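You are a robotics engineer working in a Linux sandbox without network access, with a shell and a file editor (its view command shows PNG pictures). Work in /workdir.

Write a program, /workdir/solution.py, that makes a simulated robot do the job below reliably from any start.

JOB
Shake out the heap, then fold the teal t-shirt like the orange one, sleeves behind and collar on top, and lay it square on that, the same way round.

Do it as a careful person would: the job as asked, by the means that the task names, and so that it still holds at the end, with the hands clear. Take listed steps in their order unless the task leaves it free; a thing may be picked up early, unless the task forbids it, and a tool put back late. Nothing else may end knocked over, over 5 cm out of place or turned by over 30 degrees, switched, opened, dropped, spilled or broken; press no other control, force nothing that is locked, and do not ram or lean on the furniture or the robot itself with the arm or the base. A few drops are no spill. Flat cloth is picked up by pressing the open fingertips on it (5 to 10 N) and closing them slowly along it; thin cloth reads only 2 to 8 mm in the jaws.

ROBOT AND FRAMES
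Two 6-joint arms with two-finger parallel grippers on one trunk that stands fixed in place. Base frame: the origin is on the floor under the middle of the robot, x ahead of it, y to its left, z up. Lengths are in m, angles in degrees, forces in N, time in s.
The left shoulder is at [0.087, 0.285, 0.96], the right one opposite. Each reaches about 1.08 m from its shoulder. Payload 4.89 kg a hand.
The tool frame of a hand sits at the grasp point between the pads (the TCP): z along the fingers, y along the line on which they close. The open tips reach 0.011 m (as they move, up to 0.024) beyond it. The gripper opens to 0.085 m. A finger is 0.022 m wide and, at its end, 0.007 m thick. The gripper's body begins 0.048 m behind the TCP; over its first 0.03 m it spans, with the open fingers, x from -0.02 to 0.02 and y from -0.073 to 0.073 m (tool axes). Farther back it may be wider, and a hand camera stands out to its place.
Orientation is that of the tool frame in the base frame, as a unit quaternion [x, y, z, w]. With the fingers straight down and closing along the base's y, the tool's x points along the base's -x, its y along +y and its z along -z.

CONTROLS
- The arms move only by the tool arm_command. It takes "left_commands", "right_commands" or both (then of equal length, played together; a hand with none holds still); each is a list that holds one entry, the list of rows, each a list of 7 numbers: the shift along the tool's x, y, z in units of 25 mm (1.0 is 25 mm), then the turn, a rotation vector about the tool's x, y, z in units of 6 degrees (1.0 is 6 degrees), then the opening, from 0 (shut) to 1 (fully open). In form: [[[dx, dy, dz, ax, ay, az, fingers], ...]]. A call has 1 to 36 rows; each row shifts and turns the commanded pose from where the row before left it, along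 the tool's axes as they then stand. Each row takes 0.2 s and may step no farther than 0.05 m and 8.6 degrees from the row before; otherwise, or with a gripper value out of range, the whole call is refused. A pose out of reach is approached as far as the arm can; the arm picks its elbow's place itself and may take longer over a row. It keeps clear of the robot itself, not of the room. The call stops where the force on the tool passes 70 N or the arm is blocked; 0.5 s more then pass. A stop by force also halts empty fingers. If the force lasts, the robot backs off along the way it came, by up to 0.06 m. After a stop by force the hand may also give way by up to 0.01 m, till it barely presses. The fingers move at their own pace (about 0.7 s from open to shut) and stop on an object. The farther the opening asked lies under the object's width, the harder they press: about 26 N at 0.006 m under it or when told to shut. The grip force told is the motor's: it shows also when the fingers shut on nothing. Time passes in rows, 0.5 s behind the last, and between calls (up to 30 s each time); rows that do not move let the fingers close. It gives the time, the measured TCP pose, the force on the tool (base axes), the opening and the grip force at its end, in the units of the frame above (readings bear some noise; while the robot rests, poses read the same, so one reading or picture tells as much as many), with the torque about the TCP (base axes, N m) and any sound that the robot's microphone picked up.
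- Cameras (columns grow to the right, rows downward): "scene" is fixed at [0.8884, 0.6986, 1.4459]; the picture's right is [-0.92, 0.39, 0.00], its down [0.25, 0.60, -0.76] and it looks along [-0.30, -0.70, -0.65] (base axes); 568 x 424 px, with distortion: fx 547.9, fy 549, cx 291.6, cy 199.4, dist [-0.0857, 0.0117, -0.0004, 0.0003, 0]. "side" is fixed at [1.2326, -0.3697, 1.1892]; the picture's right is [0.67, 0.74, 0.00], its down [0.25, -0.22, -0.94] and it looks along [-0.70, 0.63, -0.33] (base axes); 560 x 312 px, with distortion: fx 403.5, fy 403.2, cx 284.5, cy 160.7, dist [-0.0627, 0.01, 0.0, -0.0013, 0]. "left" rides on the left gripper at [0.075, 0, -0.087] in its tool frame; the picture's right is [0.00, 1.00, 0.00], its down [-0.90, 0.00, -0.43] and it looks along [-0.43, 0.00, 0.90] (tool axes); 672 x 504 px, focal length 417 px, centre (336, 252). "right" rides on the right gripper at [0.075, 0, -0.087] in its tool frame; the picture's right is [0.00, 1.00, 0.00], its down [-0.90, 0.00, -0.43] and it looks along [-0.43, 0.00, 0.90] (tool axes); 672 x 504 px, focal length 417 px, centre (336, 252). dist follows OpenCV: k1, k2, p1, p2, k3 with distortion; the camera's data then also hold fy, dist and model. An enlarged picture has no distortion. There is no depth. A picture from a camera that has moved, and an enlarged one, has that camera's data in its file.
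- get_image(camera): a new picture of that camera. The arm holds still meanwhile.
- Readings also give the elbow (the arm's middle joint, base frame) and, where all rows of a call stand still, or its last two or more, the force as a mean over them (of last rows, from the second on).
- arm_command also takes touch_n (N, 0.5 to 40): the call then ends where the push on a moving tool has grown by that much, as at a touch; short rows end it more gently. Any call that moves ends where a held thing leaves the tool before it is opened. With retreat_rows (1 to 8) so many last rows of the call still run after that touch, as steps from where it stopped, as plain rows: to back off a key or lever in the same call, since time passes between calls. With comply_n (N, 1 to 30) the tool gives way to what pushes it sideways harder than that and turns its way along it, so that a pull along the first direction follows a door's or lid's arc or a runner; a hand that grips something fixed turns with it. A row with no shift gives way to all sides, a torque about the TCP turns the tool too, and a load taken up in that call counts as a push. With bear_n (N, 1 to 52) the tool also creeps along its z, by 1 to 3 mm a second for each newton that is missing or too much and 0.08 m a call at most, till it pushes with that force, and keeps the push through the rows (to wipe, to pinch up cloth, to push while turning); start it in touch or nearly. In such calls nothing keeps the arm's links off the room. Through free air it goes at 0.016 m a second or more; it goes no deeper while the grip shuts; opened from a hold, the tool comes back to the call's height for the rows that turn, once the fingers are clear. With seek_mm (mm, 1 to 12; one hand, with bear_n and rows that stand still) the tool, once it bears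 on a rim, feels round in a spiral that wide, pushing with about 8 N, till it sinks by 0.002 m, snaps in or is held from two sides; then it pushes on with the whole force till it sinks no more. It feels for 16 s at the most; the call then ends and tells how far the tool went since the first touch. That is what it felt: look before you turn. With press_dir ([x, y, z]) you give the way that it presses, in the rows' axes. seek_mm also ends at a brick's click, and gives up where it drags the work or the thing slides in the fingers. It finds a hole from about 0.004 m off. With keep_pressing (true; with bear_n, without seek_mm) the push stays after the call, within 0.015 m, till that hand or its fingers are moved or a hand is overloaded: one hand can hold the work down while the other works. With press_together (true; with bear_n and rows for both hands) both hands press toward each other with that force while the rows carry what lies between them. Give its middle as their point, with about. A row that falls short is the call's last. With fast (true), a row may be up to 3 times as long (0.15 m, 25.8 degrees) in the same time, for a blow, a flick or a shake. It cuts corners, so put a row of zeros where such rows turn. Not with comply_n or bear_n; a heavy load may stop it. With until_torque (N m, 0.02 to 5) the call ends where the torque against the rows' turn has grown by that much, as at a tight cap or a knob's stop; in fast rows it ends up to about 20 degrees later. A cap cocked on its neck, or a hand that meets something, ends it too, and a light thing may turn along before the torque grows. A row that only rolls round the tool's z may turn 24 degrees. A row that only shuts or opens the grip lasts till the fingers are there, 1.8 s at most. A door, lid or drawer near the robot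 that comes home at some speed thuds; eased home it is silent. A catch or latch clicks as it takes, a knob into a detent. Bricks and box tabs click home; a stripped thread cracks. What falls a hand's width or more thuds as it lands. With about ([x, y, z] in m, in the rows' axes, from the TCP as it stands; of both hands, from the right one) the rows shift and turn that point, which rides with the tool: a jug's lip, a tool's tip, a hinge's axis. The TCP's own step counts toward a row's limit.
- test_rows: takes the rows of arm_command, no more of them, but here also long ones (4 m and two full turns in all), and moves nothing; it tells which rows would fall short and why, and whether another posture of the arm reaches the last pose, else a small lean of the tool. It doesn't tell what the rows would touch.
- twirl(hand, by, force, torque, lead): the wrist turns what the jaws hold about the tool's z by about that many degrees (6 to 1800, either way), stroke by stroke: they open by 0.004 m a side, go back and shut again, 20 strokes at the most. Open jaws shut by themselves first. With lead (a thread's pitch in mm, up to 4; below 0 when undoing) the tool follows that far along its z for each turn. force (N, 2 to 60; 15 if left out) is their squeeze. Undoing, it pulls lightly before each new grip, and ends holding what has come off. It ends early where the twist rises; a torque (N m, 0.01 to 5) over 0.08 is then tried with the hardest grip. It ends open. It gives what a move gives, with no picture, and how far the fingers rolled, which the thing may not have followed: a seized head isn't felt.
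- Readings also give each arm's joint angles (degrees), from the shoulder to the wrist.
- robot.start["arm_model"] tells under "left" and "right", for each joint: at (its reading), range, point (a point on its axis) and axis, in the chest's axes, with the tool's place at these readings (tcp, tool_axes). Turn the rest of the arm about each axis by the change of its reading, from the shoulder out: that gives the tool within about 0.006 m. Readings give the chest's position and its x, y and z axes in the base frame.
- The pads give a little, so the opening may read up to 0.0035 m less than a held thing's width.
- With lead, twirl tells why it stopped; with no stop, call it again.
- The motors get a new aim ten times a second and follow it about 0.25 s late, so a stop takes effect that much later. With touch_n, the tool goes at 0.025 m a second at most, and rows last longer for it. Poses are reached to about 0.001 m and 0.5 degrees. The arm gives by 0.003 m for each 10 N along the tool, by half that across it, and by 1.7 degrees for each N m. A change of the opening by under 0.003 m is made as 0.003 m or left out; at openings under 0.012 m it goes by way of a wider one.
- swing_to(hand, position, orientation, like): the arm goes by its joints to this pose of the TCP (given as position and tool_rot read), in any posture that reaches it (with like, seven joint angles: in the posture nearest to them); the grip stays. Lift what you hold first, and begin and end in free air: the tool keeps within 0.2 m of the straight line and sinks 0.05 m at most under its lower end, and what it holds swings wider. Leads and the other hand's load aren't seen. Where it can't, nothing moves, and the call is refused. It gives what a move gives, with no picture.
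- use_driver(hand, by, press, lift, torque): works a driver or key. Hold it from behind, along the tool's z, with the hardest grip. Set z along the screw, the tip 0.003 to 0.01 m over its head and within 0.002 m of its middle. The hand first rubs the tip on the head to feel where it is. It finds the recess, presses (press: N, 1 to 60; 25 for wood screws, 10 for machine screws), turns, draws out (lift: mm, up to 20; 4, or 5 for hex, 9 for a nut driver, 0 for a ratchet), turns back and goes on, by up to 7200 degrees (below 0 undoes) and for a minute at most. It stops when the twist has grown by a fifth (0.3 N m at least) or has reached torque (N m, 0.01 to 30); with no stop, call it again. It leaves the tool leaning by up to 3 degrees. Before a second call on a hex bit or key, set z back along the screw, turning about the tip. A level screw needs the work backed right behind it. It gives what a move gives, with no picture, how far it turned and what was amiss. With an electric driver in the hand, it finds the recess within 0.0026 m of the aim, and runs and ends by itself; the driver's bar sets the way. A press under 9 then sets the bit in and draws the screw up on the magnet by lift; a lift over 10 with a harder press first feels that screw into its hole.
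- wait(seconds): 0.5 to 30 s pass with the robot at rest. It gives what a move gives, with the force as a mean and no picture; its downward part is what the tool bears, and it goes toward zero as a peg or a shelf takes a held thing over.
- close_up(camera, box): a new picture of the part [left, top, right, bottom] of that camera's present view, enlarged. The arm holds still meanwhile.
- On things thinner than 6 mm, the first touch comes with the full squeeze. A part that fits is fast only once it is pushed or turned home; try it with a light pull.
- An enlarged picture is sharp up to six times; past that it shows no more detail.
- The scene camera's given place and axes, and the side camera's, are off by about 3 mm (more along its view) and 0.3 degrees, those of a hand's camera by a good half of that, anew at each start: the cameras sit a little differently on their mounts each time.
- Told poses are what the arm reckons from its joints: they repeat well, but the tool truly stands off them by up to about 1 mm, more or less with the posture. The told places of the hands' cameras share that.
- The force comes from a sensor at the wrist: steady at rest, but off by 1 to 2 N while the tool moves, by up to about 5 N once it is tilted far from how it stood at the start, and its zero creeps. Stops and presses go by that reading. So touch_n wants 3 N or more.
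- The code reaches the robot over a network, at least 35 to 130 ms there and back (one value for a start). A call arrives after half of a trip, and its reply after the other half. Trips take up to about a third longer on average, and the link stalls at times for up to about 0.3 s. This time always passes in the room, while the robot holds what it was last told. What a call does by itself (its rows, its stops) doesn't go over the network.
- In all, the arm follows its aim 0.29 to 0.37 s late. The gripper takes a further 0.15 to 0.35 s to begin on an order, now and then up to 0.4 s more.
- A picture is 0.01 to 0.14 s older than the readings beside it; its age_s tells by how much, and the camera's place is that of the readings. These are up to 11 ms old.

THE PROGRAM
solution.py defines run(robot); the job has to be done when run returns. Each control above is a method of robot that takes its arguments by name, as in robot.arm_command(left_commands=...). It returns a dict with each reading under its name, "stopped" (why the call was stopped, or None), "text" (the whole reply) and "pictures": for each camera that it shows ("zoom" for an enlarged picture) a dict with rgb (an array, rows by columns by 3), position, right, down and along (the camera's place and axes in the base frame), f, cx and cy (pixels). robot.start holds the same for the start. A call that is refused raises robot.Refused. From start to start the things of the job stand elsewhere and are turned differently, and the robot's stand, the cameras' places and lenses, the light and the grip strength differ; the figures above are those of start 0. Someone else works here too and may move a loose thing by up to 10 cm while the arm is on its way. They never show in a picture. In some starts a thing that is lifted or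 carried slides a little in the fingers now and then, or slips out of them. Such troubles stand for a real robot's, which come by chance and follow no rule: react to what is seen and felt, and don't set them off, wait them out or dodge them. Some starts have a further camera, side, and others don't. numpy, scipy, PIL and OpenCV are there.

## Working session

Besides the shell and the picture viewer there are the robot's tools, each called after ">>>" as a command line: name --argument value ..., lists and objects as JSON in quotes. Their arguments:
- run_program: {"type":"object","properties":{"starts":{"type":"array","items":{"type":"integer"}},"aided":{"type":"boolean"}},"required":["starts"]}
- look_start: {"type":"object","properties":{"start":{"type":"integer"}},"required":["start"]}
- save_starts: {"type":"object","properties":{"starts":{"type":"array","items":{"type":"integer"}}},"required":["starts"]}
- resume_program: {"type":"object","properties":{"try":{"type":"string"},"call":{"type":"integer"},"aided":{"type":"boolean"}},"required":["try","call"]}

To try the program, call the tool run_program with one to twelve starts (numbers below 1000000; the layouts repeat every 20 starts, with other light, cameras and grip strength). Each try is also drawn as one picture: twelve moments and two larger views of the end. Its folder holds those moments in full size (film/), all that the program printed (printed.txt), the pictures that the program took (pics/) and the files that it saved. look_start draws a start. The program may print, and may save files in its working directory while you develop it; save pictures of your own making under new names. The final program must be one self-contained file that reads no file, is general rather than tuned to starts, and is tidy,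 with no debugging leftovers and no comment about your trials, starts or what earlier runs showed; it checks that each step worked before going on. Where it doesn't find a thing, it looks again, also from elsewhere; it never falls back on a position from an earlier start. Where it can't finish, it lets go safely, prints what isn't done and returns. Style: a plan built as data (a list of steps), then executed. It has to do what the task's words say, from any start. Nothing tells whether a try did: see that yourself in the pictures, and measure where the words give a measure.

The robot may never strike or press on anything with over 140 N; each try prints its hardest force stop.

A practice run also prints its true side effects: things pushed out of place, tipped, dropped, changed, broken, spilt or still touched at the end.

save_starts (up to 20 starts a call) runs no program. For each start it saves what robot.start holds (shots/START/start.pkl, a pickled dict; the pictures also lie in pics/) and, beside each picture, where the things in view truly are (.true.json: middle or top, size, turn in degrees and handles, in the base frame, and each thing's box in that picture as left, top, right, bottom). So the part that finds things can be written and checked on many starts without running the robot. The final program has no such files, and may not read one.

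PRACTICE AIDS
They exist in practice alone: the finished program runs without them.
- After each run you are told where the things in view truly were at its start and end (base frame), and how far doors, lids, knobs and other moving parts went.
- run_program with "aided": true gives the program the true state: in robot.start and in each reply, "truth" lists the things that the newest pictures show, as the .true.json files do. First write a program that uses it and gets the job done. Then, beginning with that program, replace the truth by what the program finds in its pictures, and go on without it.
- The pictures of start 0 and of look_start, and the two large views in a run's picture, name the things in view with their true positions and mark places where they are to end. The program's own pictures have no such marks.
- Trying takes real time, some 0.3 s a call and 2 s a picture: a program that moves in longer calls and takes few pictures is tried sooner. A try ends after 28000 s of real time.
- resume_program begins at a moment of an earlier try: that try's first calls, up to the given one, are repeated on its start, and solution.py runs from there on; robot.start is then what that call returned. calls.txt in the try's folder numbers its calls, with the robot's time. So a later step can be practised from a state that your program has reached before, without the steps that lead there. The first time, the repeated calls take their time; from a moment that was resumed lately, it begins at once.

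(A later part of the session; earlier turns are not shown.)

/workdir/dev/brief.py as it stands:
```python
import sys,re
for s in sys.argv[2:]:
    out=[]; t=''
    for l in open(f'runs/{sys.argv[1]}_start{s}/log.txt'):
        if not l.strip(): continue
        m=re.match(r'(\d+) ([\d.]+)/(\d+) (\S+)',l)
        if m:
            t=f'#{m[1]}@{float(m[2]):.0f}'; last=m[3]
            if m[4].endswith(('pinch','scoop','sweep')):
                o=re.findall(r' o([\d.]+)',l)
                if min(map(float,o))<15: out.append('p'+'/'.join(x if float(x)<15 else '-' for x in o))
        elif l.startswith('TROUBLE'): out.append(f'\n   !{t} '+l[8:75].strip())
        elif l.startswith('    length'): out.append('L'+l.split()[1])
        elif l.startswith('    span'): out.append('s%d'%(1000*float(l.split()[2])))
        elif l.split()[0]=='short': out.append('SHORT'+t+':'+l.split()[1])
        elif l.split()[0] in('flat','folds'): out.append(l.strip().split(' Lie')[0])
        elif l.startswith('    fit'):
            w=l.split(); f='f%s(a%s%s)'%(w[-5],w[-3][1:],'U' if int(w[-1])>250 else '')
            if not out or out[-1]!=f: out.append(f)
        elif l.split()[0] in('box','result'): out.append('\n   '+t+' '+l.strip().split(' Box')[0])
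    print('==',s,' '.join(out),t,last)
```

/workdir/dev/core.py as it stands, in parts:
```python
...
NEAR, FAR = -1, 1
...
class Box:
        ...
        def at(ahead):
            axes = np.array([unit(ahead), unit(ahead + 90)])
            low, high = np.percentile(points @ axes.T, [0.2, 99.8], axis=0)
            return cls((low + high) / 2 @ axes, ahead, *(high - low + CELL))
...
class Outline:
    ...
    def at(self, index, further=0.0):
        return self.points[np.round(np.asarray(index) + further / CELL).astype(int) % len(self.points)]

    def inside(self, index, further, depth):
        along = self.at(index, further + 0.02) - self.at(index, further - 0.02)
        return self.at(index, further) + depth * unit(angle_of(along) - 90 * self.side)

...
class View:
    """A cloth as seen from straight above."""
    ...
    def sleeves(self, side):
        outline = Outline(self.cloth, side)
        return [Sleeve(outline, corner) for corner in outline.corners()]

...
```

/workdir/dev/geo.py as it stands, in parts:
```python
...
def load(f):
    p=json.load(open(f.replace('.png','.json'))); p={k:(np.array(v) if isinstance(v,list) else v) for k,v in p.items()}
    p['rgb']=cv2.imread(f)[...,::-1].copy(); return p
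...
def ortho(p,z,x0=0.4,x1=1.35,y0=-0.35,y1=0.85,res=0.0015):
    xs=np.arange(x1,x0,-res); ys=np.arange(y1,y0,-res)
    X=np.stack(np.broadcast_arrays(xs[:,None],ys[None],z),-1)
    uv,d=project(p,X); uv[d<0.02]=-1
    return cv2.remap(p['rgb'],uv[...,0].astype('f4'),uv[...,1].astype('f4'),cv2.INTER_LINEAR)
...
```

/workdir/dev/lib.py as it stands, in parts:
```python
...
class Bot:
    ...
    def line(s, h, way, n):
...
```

```bash
cd /workdir; python dev/brief.py 012 0 1 4 6 2 | cut -c1-1500; sed -n 1,30p mine/o2.py; ls runs/012_start0 | grep png | head -60
```

```text
== 0 L0.202 L0.416 fnone(a.065) 
   !#24@41 Trouble('no sleeve lies free') p7.1/- L0.432 fnone(a.054) 
   !#41@81 Trouble('no sleeve lies free') p-/8.0 L0.404 fnone(a.056) 
   !#58@121 Trouble('no sleeve lies free') p4.1/- L0.441 f10.1(a.084) p3.6/3.2 s393 f4.0(a.152U) flat 4.8 [0.445 0.02  0.029] p3.2/5.6 s405 f2.6(a.156) flat 3.5 [0.458 0.017 0.023] p4.8/5.2 p4.1/6.9 s415 f0.1(a.154U) flat 1.0 [0.475 0.01  0.012] f0.1(a.154U) flat 1.0 [0.475 0.01  0.012] 
   !#113@276 TimeUp() #113@276 3913
== 1 L0.208 L0.408 f5.8(a.067) SHORT#26@43:0.152 
   !#26@43 Trouble('a hand did not get where it was sent') SHORT#27@45:0.082 p8.7/- L0.319 L0.44 fnone(a.071) 
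   !#51@95 Trouble('no sleeve lies free') p6.7/- L0.452 fnone(a.069) 
   !#68@130 Trouble('no sleeve lies free') p3.9/- L0.407 fnone(a.071) 
   !#85@164 Trouble('no sleeve lies free') p3.9/- L0.427 fnone(a.06) 
   !#102@204 Trouble('no sleeve lies free') p3.6/- L0.371 L0.38 L0.345 fnone(a.057) 
   !#135@264 Trouble('no sleeve lies free') 
   !#141@275 TimeUp() #141@275 4107
== 4 L0.207 L0.459 fnone(a.099) 
   !#24@43 Trouble('no sleeve lies free') p-/0.0 SHORT#31@56:0.021 
   !#32@58 Missed('the fingers shut on no cloth') p3.7/- L0.459 fnone(a.082) 
   !#48@94 Trouble('no sleeve lies free') p-/6.3 L0.423 fnone(a.096) 
   !#65@132 Trouble('no sleeve lies free') p5.2/- L0.471 fnone(a.074) 
   !#82@164 Trouble('no sleeve lies free') p8.1/- L0.275 L0.417 fnone(a.057U) 
   !#107@219 Trouble('no sleeve lies free') p7.0/- L0.473 f3.1(a.106) p3.0/2.2 s406 
   !#130@276 TimeUp() #130@276 3924
== 6 L0.212 L0.459 f11.7(a.098) p2.7/2.0 s396 f2.3(a.156) flat 1.4 [0.455 0.016 0.03 ] p2.7/3.2 s400 f2.8(a.154U) flat 0.2 [0.467 0.01  0.013] f2.8(a.154U) flat 0.2 [0.467 0.01  0.013] p6.5/3.2 s437 folds 0.003 [-0.005  0.162] [0.014 0.475] [0.016 0.476] p3.6/3.2 
   #56@146 box [0.766, 0.134, 90.5, 0.476, 0.213, 0.975] p4.1/4.4 
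   #63@161 box [0.769, 0.157, 92.5, 0.393, 0.218, 0.949] p8.0/8.8 
   #70@182 box [0.796, -0.093, 89.5, 0.256, 0.238, 0.938] 
   #74@186 box [0.797, -0.093, 90.5, 0.256, 0.238, 0.941] p9.2/- 
   #83@208 result [0.008, -0.003, -2.0, 0.234, 0.241, 0.818] 
   #91@218 result [0.007, -0.003, -1.5, 0.235, 0.238, 0.822] 
   #97@226 result [0.006, -0.002, -1.5, 0.236, 0.239, 0.819] #99@228 3282
== 2 L0.232 L0.468 f0.9(a.102) p3.2/3.2 s388 f0.3(a.131) flat 9.0 [0.375 0.015 0.063] p3.2/4.8 s314 f6.0(a.129U) flat 9.0 [0.39  0.029 0.038] p3.2/2.3 SHORT#45@100:0.009 p3.7/3.7 s427 f-0.1(a.15) flat 0.6 [0.479 0.004 0.007] p3.2/3.7 s404 f1.8(a.158U) flat 0.2 [0.466 0.003 0.005] f1.8(a.158U) flat 0.2 [0.466 0.003 0.005] p3.2/3.7 s434 folds 0.002 [-0.002  0.164] [0.013 0.483] [0.016 0.485] p3.7/3.7 
   #83@209 box [0.758, 0.127, 90.0, 0.476, 0.214, 0.975] p2.3/2.8 SHORT#86@217:0.009 
   #90@225 box [0.761, 0.171, 91.0, 0.358, 0.232, 0.929] p3.7/4.4 SHORT#93@233:0.009 
   #97@241 box [0.771, -0.018, 92.5, 0.256, 0.245, 0.916] 
   #105@256 box [0.759, 0.101, 0.0, 0.256, 0.24, 0.917] p7.1/- 
   #114@275 result [0.009, -0.008, -1.5, 0.229, 0.243, 0.861] 
   !#116@277 TimeUp() #116@277 3995
"""per start: ortho crops of the named looks, centred on the cloth.  usage: RUN pattern size res starts..."""
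import sys,glob,re; sys.path.insert(0,'dev'); import geo,cv2,numpy as np
G={'note':lambda *a:None}; exec(open('dev/core.py').read(),G)
run,pat,size,res=sys.argv[1],sys.argv[2],float(sys.argv[3]),float(sys.argv[4]); rows=[]
for s in sys.argv[5:]:
    s,*sel=s.split(':'); ims=[]
    fs=[f for f in sorted(glob.glob(f'runs/{run}_start{s}/c*look_left.png')) if re.search(pat,f)]
    if sel: fs=[fs[int(i)] for i in sel[0].split(',') if -len(fs)<=int(i)<len(fs)]
    for f in fs:
        p=geo.load(f); z=.797 if p['position'][1]>.45 else .75
        v=G['View'](p,G['teal_pixels'],z); c=(v.points.min(0)+v.points.max(0))/2 if len(v.points) else [.78,.6]; c=np.round(c,3)
        n=int(size/res)
        im=geo.ortho(p,z,c[0]-size/2,c[0]+size/2,c[1]-size/2,c[1]+size/2,res)[:n,:n,::-1].astype('f4')
        im=np.clip(im*125/np.median(im[n//3:2*n//3,n//3:2*n//3,1]),0,255).astype('u1')
        cv2.putText(im,s+' '+f.split('/')[-1][1:4],(2,12),0,.45,(0,0,255),1); ims.append(im)
    if ims: rows.append(np.hstack(ims))
W=max(max(r.shape[1] for r in rows),1500); packed=[]
for r in rows:
    if packed and packed[-1].shape[1]+r.shape[1]<=W: packed[-1]=np.hstack([packed[-1],r])
    else: packed.append(r)
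W=max(r.shape[1] for r in packed)
cv2.imwrite('mine/m.png',np.vstack([np.pad(r,((0,0),(0,W-r.shape[1]),(0,0))) for r in packed]))
c002_see_pile.look_left.png
c004_pick_up.look_left.png
c008_open_heap.take_lowest_left.png
c010_open_heap.take_lowest_left.png
c012_open_heap.take_lowest_left.png
c016_open_heap.take_lowest_right.png
c018_open_heap.take_lowest_right.png
c020_open_heap.take_lowest_right.png
c025_see_sleeve.look_left.png
c028_pick_up.look_left.png
c033_open_heap.take_lowest_right.png
c035_open_heap.take_lowest_right.png
c037_open_heap.take_lowest_right.png
c042_see_sleeve.look_left.png
c045_pick_up.look_left.png
c050_open_heap.take_lowest_left.png
c052_open_heap.take_lowest_left.png
c054_open_heap.take_lowest_left.png
c059_see_sleeve.look_left.png
c062_pick_up.look_left.png
c067_open_heap.take_lowest_right.png
c069_open_heap.take_lowest_right.png
c071_open_heap.take_lowest_right.png
c076_see_sleeve.look_left.png
c085_see_sleeve.look_left.png
c094_see_sleeve.look_left.png
c099_spread.shake_by_shoulders_scene.png
c103_shake_by_shoulders.look_left.png
c112_see_sleeve.look_left.png
film.png
```

```bash
cd /workdir; for r in 007 008 009 010 011 012; do for s in 0 1 3 4 6 8 10; do d=runs/${r}_start$s; [ -f $d/log.txt ] && echo "$r $s: $(grep -E 'length|    fit|TROUBLE' $d/log.txt | head -12 | sed -E 's/ +length /L/; s/ +fit none none area ([0-9.]+) print [0-9]+/[none \1]/; s/ +fit \(.*\) ([0-9.]+) area ([0-9.]+) print [0-9]+/[f\1 \2]/; s/TROUBLE.*/T/' | tr '\n' ' ')"; done; done
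```

```text
007 0:     fit [0.979 0.315] 252 -1 12.3 area 0.03 print 147     fit [0.798 0.349] 303 -1 5.2 area 0.105 print 0     fit [0.798 0.349] 303 -1 5.2 area 0.105 print 0 T 
007 4:     fit [0.913 0.424] 282 -1 12.6 area 0.029 print 130 T     fit [0.815 0.29 ] 324 -1 9.0 area 0.067 print 0 T     fit [0.815 0.29 ] 324 -1 9.0 area 0.067 print 0 T 
007 6:     fit [0.985 0.29 ] 243 -1 13.0 area 0.029 print 139 T     fit [0.96  0.388] 285 -1 7.3 area 0.06 print 309     fit [0.755 0.333] 300 -1 7.6 area 0.098 print 0 T     fit [0.755 0.333] 300 -1 7.6 area 0.098 print 0 T 
010 0:     fit [0.815 0.026] 52 1 10.5 area 0.03 print 140 T T T T T T T T 
010 1:     fit [0.813 0.03 ] 52 1 10.7 area 0.029 print 150 T T L0.209 L0.528 T L0.466     fit [0.816 0.293] 297 -1 8.2 area 0.071 print 0 T     fit [ 0.885 -0.076] 84 1 5.1 area 0.071 print 0 L0.406 L0.455 
010 4:     fit [0.813 0.026] 52 1 10.5 area 0.029 print 128 L0.211 L0.46     fit [0.951 0.36 ] 258 -1 7.9 area 0.06 print 0 T     fit [0.914 0.354] 176 1 7.1 area 0.06 print 0 L0.475     fit [0.955 0.38 ] 282 -1 9.8 area 0.105 print 375 T     fit [ 0.684 -0.067] 44 1 3.3 area 0.106 print 469 L0.489     fit [0.745 0.325] 300 -1 4.5 area 0.093 print 0 
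010 6:     fit [0.813 0.026] 52 1 10.5 area 0.029 print 139 T L0.216 T     fit [0.843 0.154] 220 1 8.4 area 0.058 print 451 L0.366 L0.482     fit [0.846 0.279] 261 -1 8.4 area 0.096 print 685     fit [0.592 0.236] 312 1 6.1 area 0.125 print 447     fit [0.592 0.236] 312 1 6.1 area 0.125 print 447 T L0.442 
011 0:     fit None none area 0.03 print 137 L0.2 L0.495     fit None none area 0.067 print 0 T     fit None none area 0.067 print 0 L0.439 L0.425 L0.408 L0.425     fit None none area 0.068 print 0 T 
011 1:     fit None none area 0.029 print 144 L0.211 L0.403 L0.358 L0.37     fit None none area 0.054 print 15 T [f4.6 0.054] L0.504 [f0.2 0.106]     fit ([0.758, 0.334], -97, 1) -0.1 area 0.153 print 832 [f0.5 0.157] 
011 4:     fit None none area 0.029 print 136 L0.209 L0.503 [f2.3 0.095] [f0.3 0.127] [f0.9 0.158] [f0.9 0.158] [f1.1 0.138] T 
011 6:     fit None none area 0.029 print 126 L0.211 L0.472 [f11.1 0.098] [f0.5 0.151] [f4.7 0.152] [f4.7 0.152] [f3.4 0.136] T 
012 0: L0.202 L0.416     fit None none area 0.065 print 11 T L0.432     fit None none area 0.054 print 0 T L0.404     fit None none area 0.056 print 0 T L0.441 [f10.1 0.084] 
012 1: L0.208 L0.408 [f5.8 0.067] T L0.319 L0.44     fit None none area 0.071 print 0 T L0.452     fit None none area 0.069 print 0 T L0.407 
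012 4: L0.207 L0.459     fit None none area 0.099 print 0 T T L0.459     fit None none area 0.082 print 0 T L0.423     fit None none area 0.096 print 61 T L0.471 
012 6: L0.212 L0.459 [f11.7 0.098] [f2.3 0.156] [f2.8 0.154] [f2.8 0.154]     result [0.008, -0.003, -2.0, 0.234, 0.241, 0.818] Box(middle=array([0.78501138, 0.57626498]), ahead=np.float64(16.68130500392572), length=np.float64(0.22706799659009114), width=np.float64(0.20248752401315312))     result [0.007, -0.003, -1.5, 0.235, 0.238, 0.822] Box(middle=array([0.78501138, 0.57626498]), ahead=np.float64(16.68130500392572), length=np.float64(0.22706799659009114), width=np.float64(0.20248752401315312))     result [0.006, -0.002, -1.5, 0.236, 0.239, 0.819] Box(middle=array([0.78501138, 0.57626498]), ahead=np.float64(16.68130500392572), length=np.float64(0.22706799659009114), width=np.float64(0.20248752401315312)) 
```

```bash
cd /workdir; python mine/o2.py 012 'see_sleeve' 0.62 0.0025 0:0,1,2,3 1:0,1,2,3,4 4:0,1,2,3,4,5 6:0 2:0 5:0
```

```text
(no output)
```

View /workdir/mine/m.png

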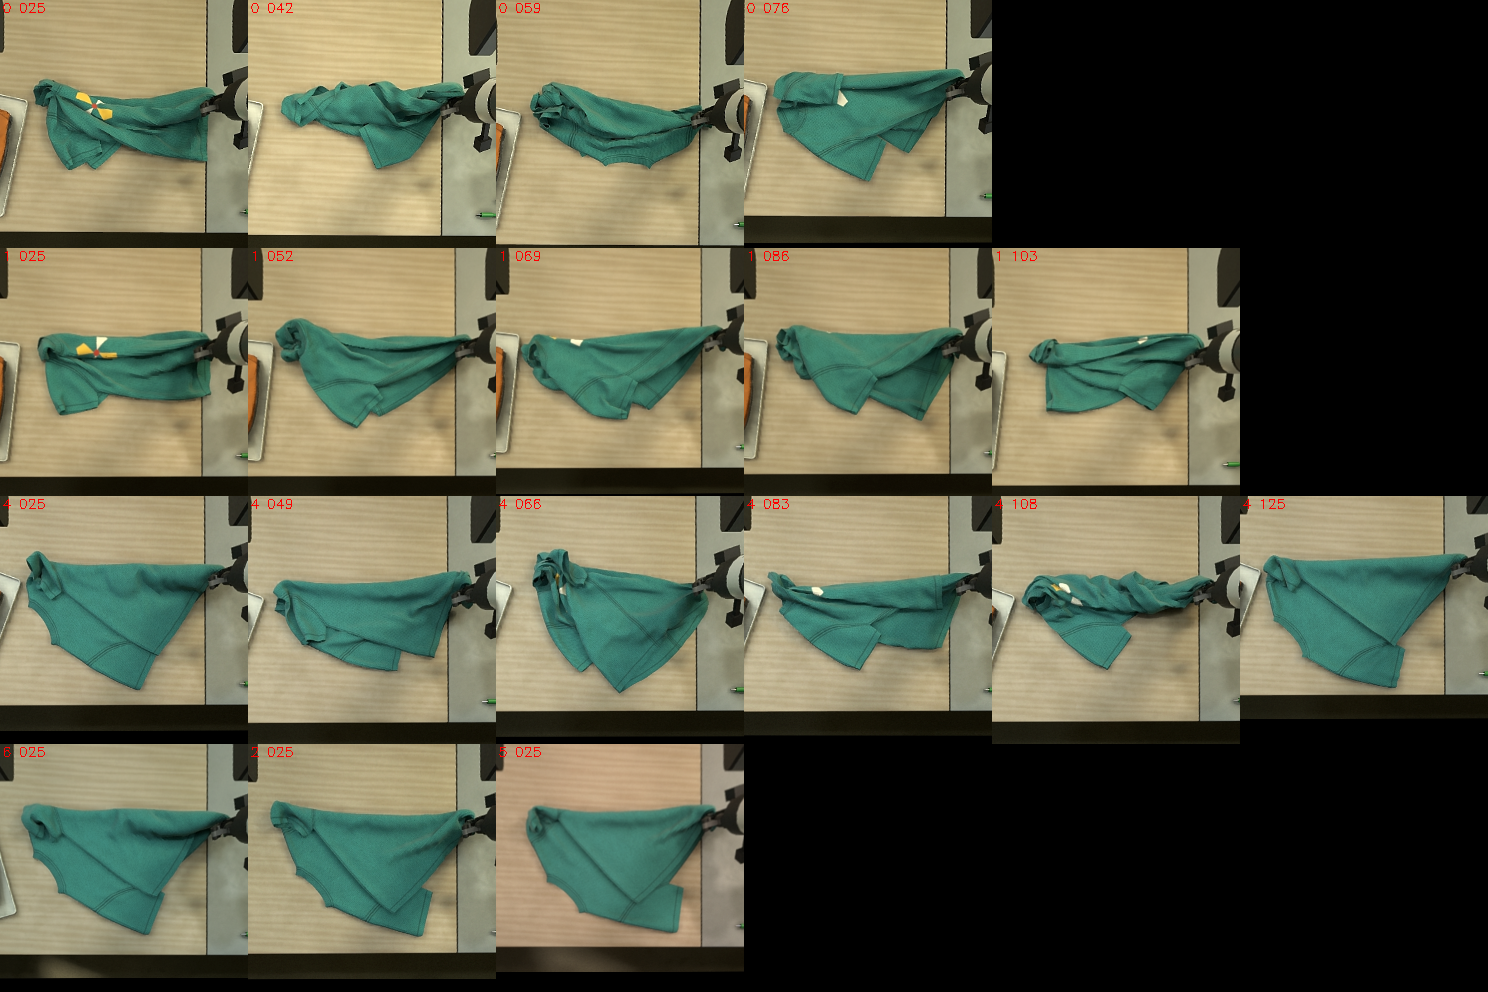

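```bash
cd /workdir; for s in 0 1 4 6 2; do echo == $s; sed -n 6,40p runs/012_start$s/log.txt | grep -v PIC | cut -c1-120 | head -24; done; python mine/g.py 6 250 'runs/012_start[0146]/c00[4-9]*png' 'runs/012_start[0146]/c01*png' 'runs/012_start[0146]/c020*png' 2>&1 | tail -1; cat mine/g.py
```

```text
== 0
5 5.7/9 open_heap.pick_up | L 604,321,1160 o85.3 F1,0,-1 | R 760,198,930 o85.3 F-1,1,0 
6 8.7/65 open_heap.pick_up | L 603,320,1160 o85.3 F0,0,0 | R 779,213,821 o8.4 F-1,1,1 
7 11.6/144 open_heap.hang_from | L 604,321,1160 o85.3 F0,0,-1 | R 756,50,1480 o8.4 F0,3,2 
    tip [0.817 0.085 1.269]
9 13.4/186 open_heap.take_lowest | L 603,168,1310 o85.3 F0,1,-1 | R 756,50,1480 o8.4 F0,3,2 
11 15.0/216 open_heap.take_lowest | L 571,99,1309 o85.3 F0,2,0 | R 756,50,1480 o8.4 F0,3,2 
    tip [0.803 0.079 1.287]
13 18.1/272 open_heap.take_lowest | L 808,78,1286 o27.2 F0,1,-1 | R 756,50,1480 o8.4 F0,3,2 
    length 0.202
14 21.6/374 open_heap.hand_over | L 749,206,1360 o4.8 F1,1,-1 | R 667,-21,1360 o85.3 F0,3,3 
15 23.6/400 open_heap.hang_from | L 740,201,1480 o4.8 F1,2,-2 | R 659,-103,1161 o85.3 F0,1,2 
    tip [0.768 0.194 1.047]
17 25.0/421 open_heap.take_lowest | L 740,200,1480 o4.8 F2,2,-1 | R 623,48,1087 o85.3 F-1,2,3 
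19 26.6/438 open_heap.take_lowest | L 740,200,1481 o4.8 F0,1,-2 | R 574,104,1087 o85.3 F0,2,3 
    tip [0.745 0.131 1.071]
21 31.9/498 open_heap.take_lowest | L 741,200,1480 o4.8 F1,1,-2 | R 749,133,1069 o6.9 F-1,3,2 
    length 0.416
22 36.8/586 open_heap.carry | L 886,342,790 o4.8 F0,1,0 | R 885,-61,790 o6.4 F-1,2,2 
23 39.0/619 open_heap.let_go | L 869,342,874 o49.6 F-1,0,0 | R 885,-61,790 o6.4 F-1,1,2 
24 41.0/648 see_sleeve.look | L 656,159,1316 o85.3 F-1,0,0 | R 885,-61,790 o6.4 F-1,1,2 
    fit None none area 0.065 print 11
TROUBLE Trouble('no sleeve lies free')
26 43.2/684 pick_up.let_go | L 657,160,1315 o85.3 F0,0,0 | R 869,-67,873 o50.4 F-1,1,1 
27 44.8/699 pick_up.look | L 655,160,1315 o85.3 F0,0,0 | R 551,-200,1001 o84.8 F0,0,0 
== 1
5 6.2/9 open_heap.pick_up | L 604,321,1160 o85.1 F-5,-2,1 | R 757,204,931 o85.1 F1,0,1 
6 10.5/99 open_heap.pick_up | L 604,322,1160 o85.1 F-5,-1,1 | R 776,218,820 o10.4 F1,-1,1 
7 13.4/176 open_heap.hang_from | L 604,320,1160 o85.1 F-5,-1,1 | R 763,49,1479 o10.4 F3,-4,2 
    tip [0.823 0.084 1.267]
9 15.0/207 open_heap.take_lowest | L 611,166,1308 o85.1 F-7,-1,1 | R 763,49,1479 o10.4 F3,-4,2 
11 16.4/235 open_heap.take_lowest | L 577,98,1308 o85.1 F-7,-1,1 | R 763,50,1480 o10.4 F4,-4,2 
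    tip [0.804 0.089 1.279]
13 21.3/327 open_heap.take_lowest | L 809,89,1279 o4.8 F-7,-1,1 | R 763,50,1480 o10.4 F3,-4,2 
    length 0.208
14 24.1/421 open_heap.hand_over | L 750,208,1360 o3.9 F-7,-2,1 | R 667,-24,1360 o85.1 F4,-5,3 
15 26.0/445 open_heap.hang_from | L 740,200,1481 o3.9 F-7,-2,1 | R 658,-101,1160 o85.1 F2,-3,3 
    tip [0.79  0.187 1.059]
17 27.5/462 open_heap.take_lowest | L 740,200,1481 o3.9 F-8,0,1 | R 622,47,1099 o85.1 F3,-3,3 
19 29.0/483 open_heap.take_lowest | L 740,200,1481 o3.9 F-8,-1,0 | R 574,104,1099 o85.1 F3,-4,2 
    tip [0.77  0.151 1.077]
21 32.6/532 open_heap.take_lowest | L 740,200,1481 o3.9 F-7,-1,1 | R 774,153,1077 o45.1 F3,-5,2 
    length 0.408
22 37.3/630 open_heap.carry | L 882,339,789 o3.9 F-3,-1,0 | R 884,-57,788 o7.3 F1,-1,1 
23 39.4/672 open_heap.let_go | L 865,339,873 o50.4 F-3,0,0 | R 885,-57,789 o7.3 F1,-1,1 
24 41.3/705 see_sleeve.look | L 654,161,1316 o85.1 F0,-1,0 | R 885,-57,789 o7.3 F2,-1,0 
    fit ([0.768, 0.173], -18, -1) 5.8 area 0.067 print 0
26 43.4/743 pinch.come_down | L 771,14,914 o42.3 F0,0,-1 | R 885,-57,789 o7.3 F2,-1,0 
    short 0.152  / right_gripper_force: 5.5 / right_joint angles: [14.6, 59.4, 0.0, 63.0, 147.1, 87.6, -5.1] / right_elb
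TROUBLE Trouble('a hand did not get where it was sent')
== 4
5 5.9/9 open_heap.pick_up | L 604,321,1160 o85.1 F-1,0,0 | R 757,202,930 o85.1 F0,0,-1 
6 9.0/48 open_heap.pick_up | L 604,321,1160 o85.1 F-2,0,1 | R 777,218,821 o25.9 F0,0,0 
7 12.9/149 open_heap.hang_from | L 604,320,1160 o85.1 F-2,0,0 | R 760,50,1480 o10.0 F-2,-1,0 
    tip [0.763 0.052 1.256]
9 14.6/189 open_heap.take_lowest | L 606,169,1298 o85.1 F-3,1,0 | R 760,50,1480 o10.0 F-2,0,-1 
11 16.1/218 open_heap.take_lowest | L 574,99,1296 o85.1 F-3,2,0 | R 760,50,1480 o10.0 F-2,-1,-1 
    tip [0.791 0.005 1.28 ]
13 19.9/288 open_heap.take_lowest | L 796,4,1279 o5.2 F-4,1,0 | R 760,50,1480 o10.0 F-1,-1,0 
    length 0.207
14 23.8/396 open_heap.hand_over | L 751,210,1359 o3.7 F-4,2,0 | R 667,-24,1359 o85.1 F-1,0,0 
15 26.8/444 open_heap.hang_from | L 740,200,1480 o3.7 F-4,2,0 | R 660,-103,1161 o85.1 F-1,-1,-1 
    tip [0.744 0.199 0.998]
17 28.3/466 open_heap.take_lowest | L 739,200,1480 o3.7 F-4,2,-1 | R 622,47,1039 o85.1 F-1,-1,0 
19 29.9/483 open_heap.take_lowest | L 739,200,1480 o3.7 F-4,2,-1 | R 572,103,1038 o85.1 F-2,-1,0 
    tip [0.723 0.121 1.028]
21 33.4/528 open_heap.take_lowest | L 740,199,1480 o3.7 F-4,1,-1 | R 727,124,1028 o2.2 F-2,-1,0 
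    length 0.459
22 38.3/619 open_heap.carry | L 883,362,789 o3.7 F-1,0,-1 | R 885,-83,789 o2.2 F-1,0,0 
23 40.5/655 open_heap.let_go | L 866,362,874 o50.0 F-1,1,-1 | R 886,-82,789 o2.2 F-1,0,0 
24 42.6/688 see_sleeve.look | L 655,159,1316 o85.1 F0,0,0 | R 886,-83,789 o2.2 F-1,0,0 
    fit None none area 0.099 print 0
TROUBLE Trouble('no sleeve lies free')
26 44.9/723 pick_up.let_go | L 655,160,1315 o85.1 F1,-1,0 | R 870,-89,874 o50.0 F0,0,0 
27 47.1/725 pick_up.look | L 655,160,1315 o85.1 F0,0,0 | R 552,-199,1001 o85.1 F0,0,0 
== 6
5 6.4/9 open_heap.pick_up | L 604,320,1159 o85.2 F1,1,0 | R 757,200,931 o85.2 F0,0,0 
6 9.8/65 open_heap.pick_up | L 604,320,1159 o85.2 F1,2,-1 | R 775,214,820 o23.1 F0,0,1 
7 13.6/164 open_heap.hang_from | L 604,321,1161 o85.2 F0,1,-1 | R 757,51,1480 o9.5 F2,-1,-2 
    tip [0.772 0.06  1.256]
9 15.1/193 open_heap.take_lowest | L 604,170,1296 o85.2 F1,1,-2 | R 757,51,1479 o9.5 F2,0,-2 
11 16.5/216 open_heap.take_lowest | L 570,100,1297 o85.2 F1,0,-2 | R 757,51,1480 o9.5 F0,0,-1 
    tip [ 0.806 -0.     1.28 ]
13 20.7/292 open_heap.take_lowest | L 811,-1,1279 o3.6 F0,0,-2 | R 757,51,1479 o9.5 F2,0,-1 
    length 0.212
14 24.5/419 open_heap.hand_over | L 750,212,1360 o3.6 F0,0,-2 | R 667,-26,1360 o85.2 F2,0,-1 
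15 27.4/450 open_heap.hang_from | L 740,199,1480 o3.6 F1,0,-2 | R 658,-102,1161 o85.2 F1,0,0 
    tip [0.715 0.206 0.992]
17 29.0/471 open_heap.take_lowest | L 740,199,1480 o3.6 F1,0,-1 | R 622,46,1033 o85.2 F1,0,0 
19 30.6/494 open_heap.take_lowest | L 740,198,1480 o3.6 F0,-1,-2 | R 573,102,1033 o85.2 F1,0,0 
    tip [0.698 0.129 1.028]
21 33.9/538 open_heap.take_lowest | L 740,198,1480 o3.6 F0,0,-2 | R 702,130,1028 o2.7 F1,-2,0 
    length 0.459
22 38.8/637 open_heap.carry | L 884,365,790 o3.6 F0,0,-2 | R 886,-83,790 o2.0 F0,0,0 
23 40.9/675 open_heap.let_go | L 867,365,874 o49.6 F0,0,-1 | R 886,-83,790 o2.0 F0,0,0 
24 42.8/706 see_sleeve.look | L 657,160,1317 o84.8 F0,1,0 | R 886,-83,790 o2.0 F0,0,0 
    fit ([0.782, 0.344], -54, -1) 11.7 area 0.098 print 0
26 45.7/752 pinch.come_down | L 672,153,766 o42.0 F0,0,0 | R 885,-82,790 o2.0 F0,0,0 
27 50.2/846 shake_out.pinch | L 674,150,766 o2.7 F0,2,8 | R 885,-82,790 o2.0 F0,0,1 
28 53.0/913 lift_line.carry | L 822,284,1259 o2.7 F0,0,-2 | R 822,-37,1223 o2.0 F0,-1,0 
== 2
5 6.3/9 open_heap.pick_up | L 604,321,1160 o85.1 F-2,1,4 | R 760,214,930 o85.1 F1,0,-1 
6 11.3/95 open_heap.pick_up | L 604,321,1160 o85.1 F-2,1,5 | R 787,240,819 o6.4 F0,0,-1 
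7 14.2/162 open_heap.hang_from | L 604,321,1160 o85.1 F-2,1,4 | R 760,48,1481 o6.4 F2,-1,-7 
    tip [0.776 0.057 1.251]
9 15.6/193 open_heap.take_lowest | L 608,166,1292 o85.1 F-3,1,3 | R 760,49,1480 o6.4 F2,-1,-7 
11 17.1/219 open_heap.take_lowest | L 574,98,1290 o85.1 F-4,1,2 | R 760,49,1480 o6.4 F3,-1,-7 
    tip [0.766 0.076 1.251]
13 20.9/280 open_heap.take_lowest | L 771,75,1250 o2.3 F-4,2,2 | R 760,49,1480 o6.4 F3,-1,-7 
    length 0.232
14 23.5/341 open_heap.hand_over | L 750,218,1360 o2.3 F-4,1,2 | R 668,-34,1359 o85.1 F3,-1,-6 
15 25.4/375 open_heap.hang_from | L 739,200,1481 o2.3 F-5,2,2 | R 658,-102,1162 o85.1 F0,-1,-3 
    tip [0.675 0.217 1.011]
17 26.8/397 open_heap.take_lowest | L 739,200,1480 o2.3 F-4,2,2 | R 621,46,1051 o85.1 F1,-1,-4 
19 28.2/420 open_heap.take_lowest | L 739,200,1480 o2.3 F-5,2,2 | R 572,104,1051 o85.1 F3,-1,-5 
    tip [0.68  0.201 1.017]
21 31.4/463 open_heap.take_lowest | L 740,200,1480 o2.3 F-5,2,2 | R 684,204,1015 o3.9 F3,-2,-6 
    length 0.468
22 36.9/552 open_heap.carry | L 887,366,792 o2.3 F-2,-1,0 | R 885,-86,789 o3.2 F1,-1,-2 
23 39.0/582 open_heap.let_go | L 870,366,875 o49.7 F-1,0,0 | R 885,-86,789 o3.2 F1,-1,-2 
24 41.8/618 see_sleeve.look | L 657,159,1315 o85.1 F-1,0,0 | R 884,-86,789 o3.2 F1,0,-2 
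    fit ([0.738, 0.31], -46, -1) 0.9 area 0.102 print 0
26 44.6/659 pinch.come_down | L 660,105,767 o42.1 F0,0,0 | R 884,-86,789 o3.2 F1,-1,-2 
27 48.9/739 shake_out.pinch | L 662,103,767 o3.2 F-2,2,9 | R 884,-86,789 o3.2 F1,-1,-2 
28 51.5/802 lift_line.carry | L 823,280,1261 o2.8 F0,-1,-1 | R 821,-14,1222 o3.2 F1,0,-2 
import sys,glob,cv2,numpy as np
n,w=int(sys.argv[1]),int(sys.argv[2]); ims=[]
for pat in sys.argv[3:]:
    for f in sorted(glob.glob(pat)):
        im=cv2.imread(f); im=cv2.resize(im,(w,w*3//4),interpolation=cv2.INTER_AREA); cv2.putText(im,f.replace('runs/','')[:28],(2,12),0,.42,(0,255,255),1); ims.append(im)
while len(ims)%n: ims.append(ims[0]*0)
cv2.imwrite('mine/m.png',np.vstack([np.hstack(ims[i:i+n]) for i in range(0,len(ims),n)]))
```

```bash
cd /workdir; python mine/g.py 6 270 'runs/012_start0/c0[01]*lowest*png' 'runs/012_start0/c020*png' 'runs/012_start1/c0[01]*lowest*png' 'runs/012_start1/c020*png' 'runs/012_start4/c0[01]*lowest*png' 'runs/012_start4/c020*png'  'runs/012_start6/c0[01]*lowest*png' 'runs/012_start6/c020*png' 'runs/012_start2/c0[01]*lowest*png' 'runs/012_start2/c020*png'
```

```text
(no output)
```

View /workdir/mine/m.png

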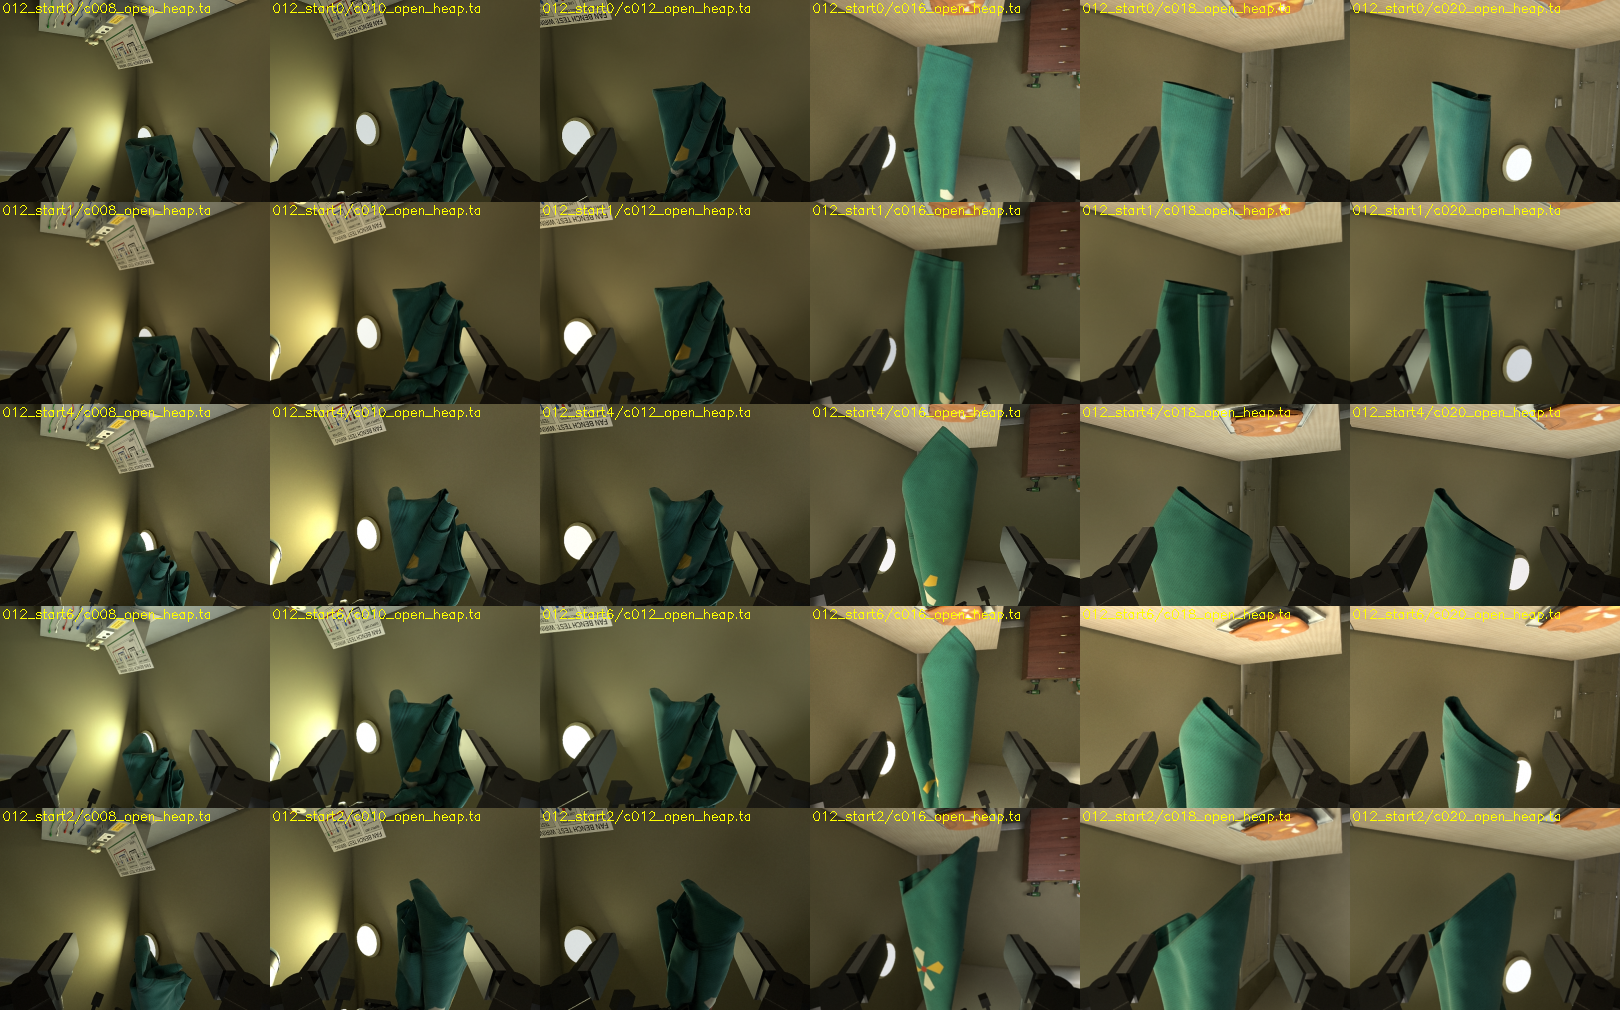

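```bash
cd /workdir; cat mine/f5.py; ls runs/012_start{0,1,4}/*pick_up.look* ; grep -h 'pick_up.pinch' runs/012_start{0,1,4}/log.txt | cut -c1-110
```

```text
import sys,os,glob; sys.path.insert(0,'/workdir/dev')
import geo,numpy as np,cv2
G={'note':lambda *a:None}; exec(open('/workdir/dev/core.py').read(),G); globals().update({k:v for k,v in G.items() if k[0]!='_'})
ims=[]
for f in sys.argv[1:]:
    r,s,c=f.split(':'); p=geo.load(glob.glob(f'runs/{r}_start{s}/c{int(c):03d}*left.png')[0]); v=View(p,teal_pixels,.744)
    x0,x1,y0,y1,res=.54,1.02,-.18,.48,.0016
    im=geo.ortho(p,.744,x0,x1,y0,y1,res)[...,::-1].astype('f4'); im=np.clip(im*170/np.percentile(im[...,1],60),0,255).astype('u1'); px=lambda q:(int((y1-q[1])/res),int((x1-q[0])/res))
    S=[Sleeve(o,c) for o in [Outline(v.cloth,sd) for sd in (NEAR,FAR)] for c in o.corners()]
    S.sort(key=lambda s:s.misfit); s=S[0]; o=s.outline
    (neck,_,across),over=o.follow(s.cuff,CUFF_TO_COLLAR)
    cv2.circle(im,px(o.at(s.cuff)),4,(0,0,255),-1)
    for i in (neck,across): cv2.circle(im,px(o.at(i)),3,(255,255,255),-1)
    for i,d in ((neck,.075),(across,-.075)):
        t=o.at(i,d+.02)-o.at(i,d-.02); n=unit(angle_of(t)-90*o.side); cv2.circle(im,px(o.at(i,d)+.022*n),4,(0,255,255),1)
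    cv2.putText(im,'%s %.0f over %.1f t%.0f'%(f,s.misfit,over,s.lie.turn),(2,12),0,.45,(255,0,0),1)
    C=[]
    for t in S:
        _,under=t.outline.follow(t.cuff,CUFF_TO_ARMPIT[:1]+[(0.042,0.016,-65,20)])
        a=t.outline; straight=0.12-np.linalg.norm(a.at(t.cuff,-.12)-a.at(t.cuff))
        C.append((under+min(((a.bend[t.cuff]-80)/15)**2,9)+min((straight/.006)**2,9),t))
    C.sort(key=lambda c:c[0]); m,t=C[0]; q=px(t.outline.at(t.cuff)); cv2.drawMarker(im,q,(255,0,255),cv2.MARKER_TILTED_CROSS,14,2); cv2.line(im,q,px(t.outline.at(t.cuff_low)),(255,0,255),1); cv2.putText(im,'%.0f'%m,(q[0]+8,q[1]),0,.45,(255,0,255),1)
    ims.append(im)
while len(ims)%4: ims.append(ims[0]*0)
cv2.imwrite('mine/m.png',np.vstack([np.hstack(ims[i:i+4]) for i in range(0,len(ims),4)]))
runs/012_start0/c004_pick_up.look_left.json
runs/012_start0/c004_pick_up.look_left.png
runs/012_start0/c028_pick_up.look_left.json
runs/012_start0/c028_pick_up.look_left.png
runs/012_start0/c045_pick_up.look_left.json
runs/012_start0/c045_pick_up.look_left.png
runs/012_start0/c062_pick_up.look_left.json
runs/012_start0/c062_pick_up.look_left.png
runs/012_start1/c004_pick_up.look_left.json
runs/012_start1/c004_pick_up.look_left.png
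runs/012_start1/c030_pick_up.look_left.json
runs/012_start1/c030_pick_up.look_left.png
runs/012_start1/c055_pick_up.look_left.json
runs/012_start1/c055_pick_up.look_left.png
runs/012_start1/c072_pick_up.look_left.json
runs/012_start1/c072_pick_up.look_left.png
runs/012_start1/c089_pick_up.look_left.json
runs/012_start1/c089_pick_up.look_left.png
runs/012_start1/c106_pick_up.look_left.json
runs/012_start1/c106_pick_up.look_left.png
runs/012_start1/c139_pick_up.look_left.json
runs/012_start1/c139_pick_up.look_left.png
runs/012_start4/c004_pick_up.look_left.json
runs/012_start4/c004_pick_up.look_left.png
runs/012_start4/c028_pick_up.look_left.json
runs/012_start4/c028_pick_up.look_left.png
runs/012_start4/c035_pick_up.look_left.json
runs/012_start4/c035_pick_up.look_left.png
runs/012_start4/c052_pick_up.look_left.json
runs/012_start4/c052_pick_up.look_left.png
runs/012_start4/c069_pick_up.look_left.json
runs/012_start4/c069_pick_up.look_left.png
runs/012_start4/c086_pick_up.look_left.json
runs/012_start4/c086_pick_up.look_left.png
runs/012_start4/c111_pick_up.look_left.json
runs/012_start4/c111_pick_up.look_left.png
31 59.1/885 pick_up.pinch | L 791,-3,768 o7.1 F-2,1,6 | R 659,-101,1161 o84.8 F-1,1,2 
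48 101.2/1559 pick_up.pinch | L 602,319,1160 o85.3 F1,0,-1 | R 951,-28,770 o8.0 F-2,1,8 
65 134.9/2098 pick_up.pinch | L 837,17,768 o4.1 F-1,0,6 | R 660,-102,1160 o85.3 F0,0,3 
33 62.6/1013 pick_up.pinch | L 913,111,771 o8.7 F-2,0,6 | R 661,-100,1160 o85.1 F2,-3,4 stops so far: 1
58 108.7/1725 pick_up.pinch | L 955,340,770 o6.7 F-2,0,6 | R 660,-102,1160 o85.1 F2,-3,4 stops so far: 1
75 143.8/2265 pick_up.pinch | L 843,348,768 o3.9 F-2,1,8 | R 659,-102,1161 o85.1 F2,-3,3 stops so far: 1
92 184.2/2896 pick_up.pinch | L 794,0,766 o3.9 F-1,0,7 | R 659,-102,1161 o85.1 F2,-3,3 stops so far: 1
109 218.0/3294 pick_up.pinch | L 792,235,767 o3.6 F-2,1,7 | R 660,-102,1160 o85.1 F1,-3,4 stops so far: 1
31 56.3/771 pick_up.pinch | L 605,321,1162 o85.1 F-2,0,0 | R 804,169,769 o0.0 F-1,-1,6 
38 73.5/933 pick_up.pinch | L 723,254,768 o3.7 F-2,0,7 | R 660,-103,1160 o85.1 F-1,-1,-1 
55 112.5/1573 pick_up.pinch | L 603,321,1161 o85.1 F-2,0,0 | R 928,-26,773 o6.3 F-2,-1,6 
72 145.1/2058 pick_up.pinch | L 915,334,771 o5.2 F0,-2,7 | R 660,-103,1161 o84.7 F-1,-1,-1 
89 184.6/2593 pick_up.pinch | L 891,192,773 o8.1 F-2,0,8 | R 657,-102,1161 o85.1 F-1,0,-1 
114 237.3/3339 pick_up.pinch | L 763,222,768 o7.0 F-2,0,7 | R 660,-102,1160 o85.1 F-1,-1,0 
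```

```bash
cd /workdir; cat > mine/f6.py <<'E'
import sys,os,glob; sys.path.insert(0,'/workdir/dev')
import geo,numpy as np,cv2
G={'note':lambda *a:None}; exec(open('/workdir/dev/core.py').read(),G); globals().update({k:v for k,v in G.items() if k[0]!='_'})
ims=[]
for f in sys.argv[1:]:
    r,s,c=f.split(':'); p=geo.load(glob.glob(f'runs/{r}_start{s}/c{int(c):03d}*left.png')[0]); v=View(p,teal_pixels,.744)
    x0,x1,y0,y1,res=.58,1.02,-.16,.44,.002
    im=geo.ortho(p,.744,x0,x1,y0,y1,res)[...,::-1].astype('f4'); im=np.clip(im*170/np.percentile(im[...,1],60),0,255).astype('u1'); px=lambda q:(int((y1-q[1])/res),int((x1-q[0])/res))
    S=sorted(v.sleeves(NEAR)+v.sleeves(FAR),key=lambda s:s.cuff_misfit)
    for k,t in enumerate(S[:3]):
        q=px(t.outline.at(t.cuff)); col=[(0,0,255),(0,140,255),(255,0,0)][k]; cv2.circle(im,q,3,col,-1); cv2.line(im,q,px(t.outline.inside(t.cuff,-.07,.022)),col,1); cv2.putText(im,'%.0f'%t.cuff_misfit,(q[0]+5,q[1]+10),0,.4,col,1)
    cv2.putText(im,f,(2,12),0,.45,(255,0,0),1)
    ims.append(im)
while len(ims)%5: ims.append(ims[0]*0)
cv2.imwrite('mine/m.png',np.vstack([np.hstack(ims[i:i+5]) for i in range(0,len(ims),5)]))
E
python mine/f6.py 012:0:{28,45,62} 012:1:{30,55,72,89,106,139} 012:4:{28,35,52,69,86,111}
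```

```text
(no output)
```

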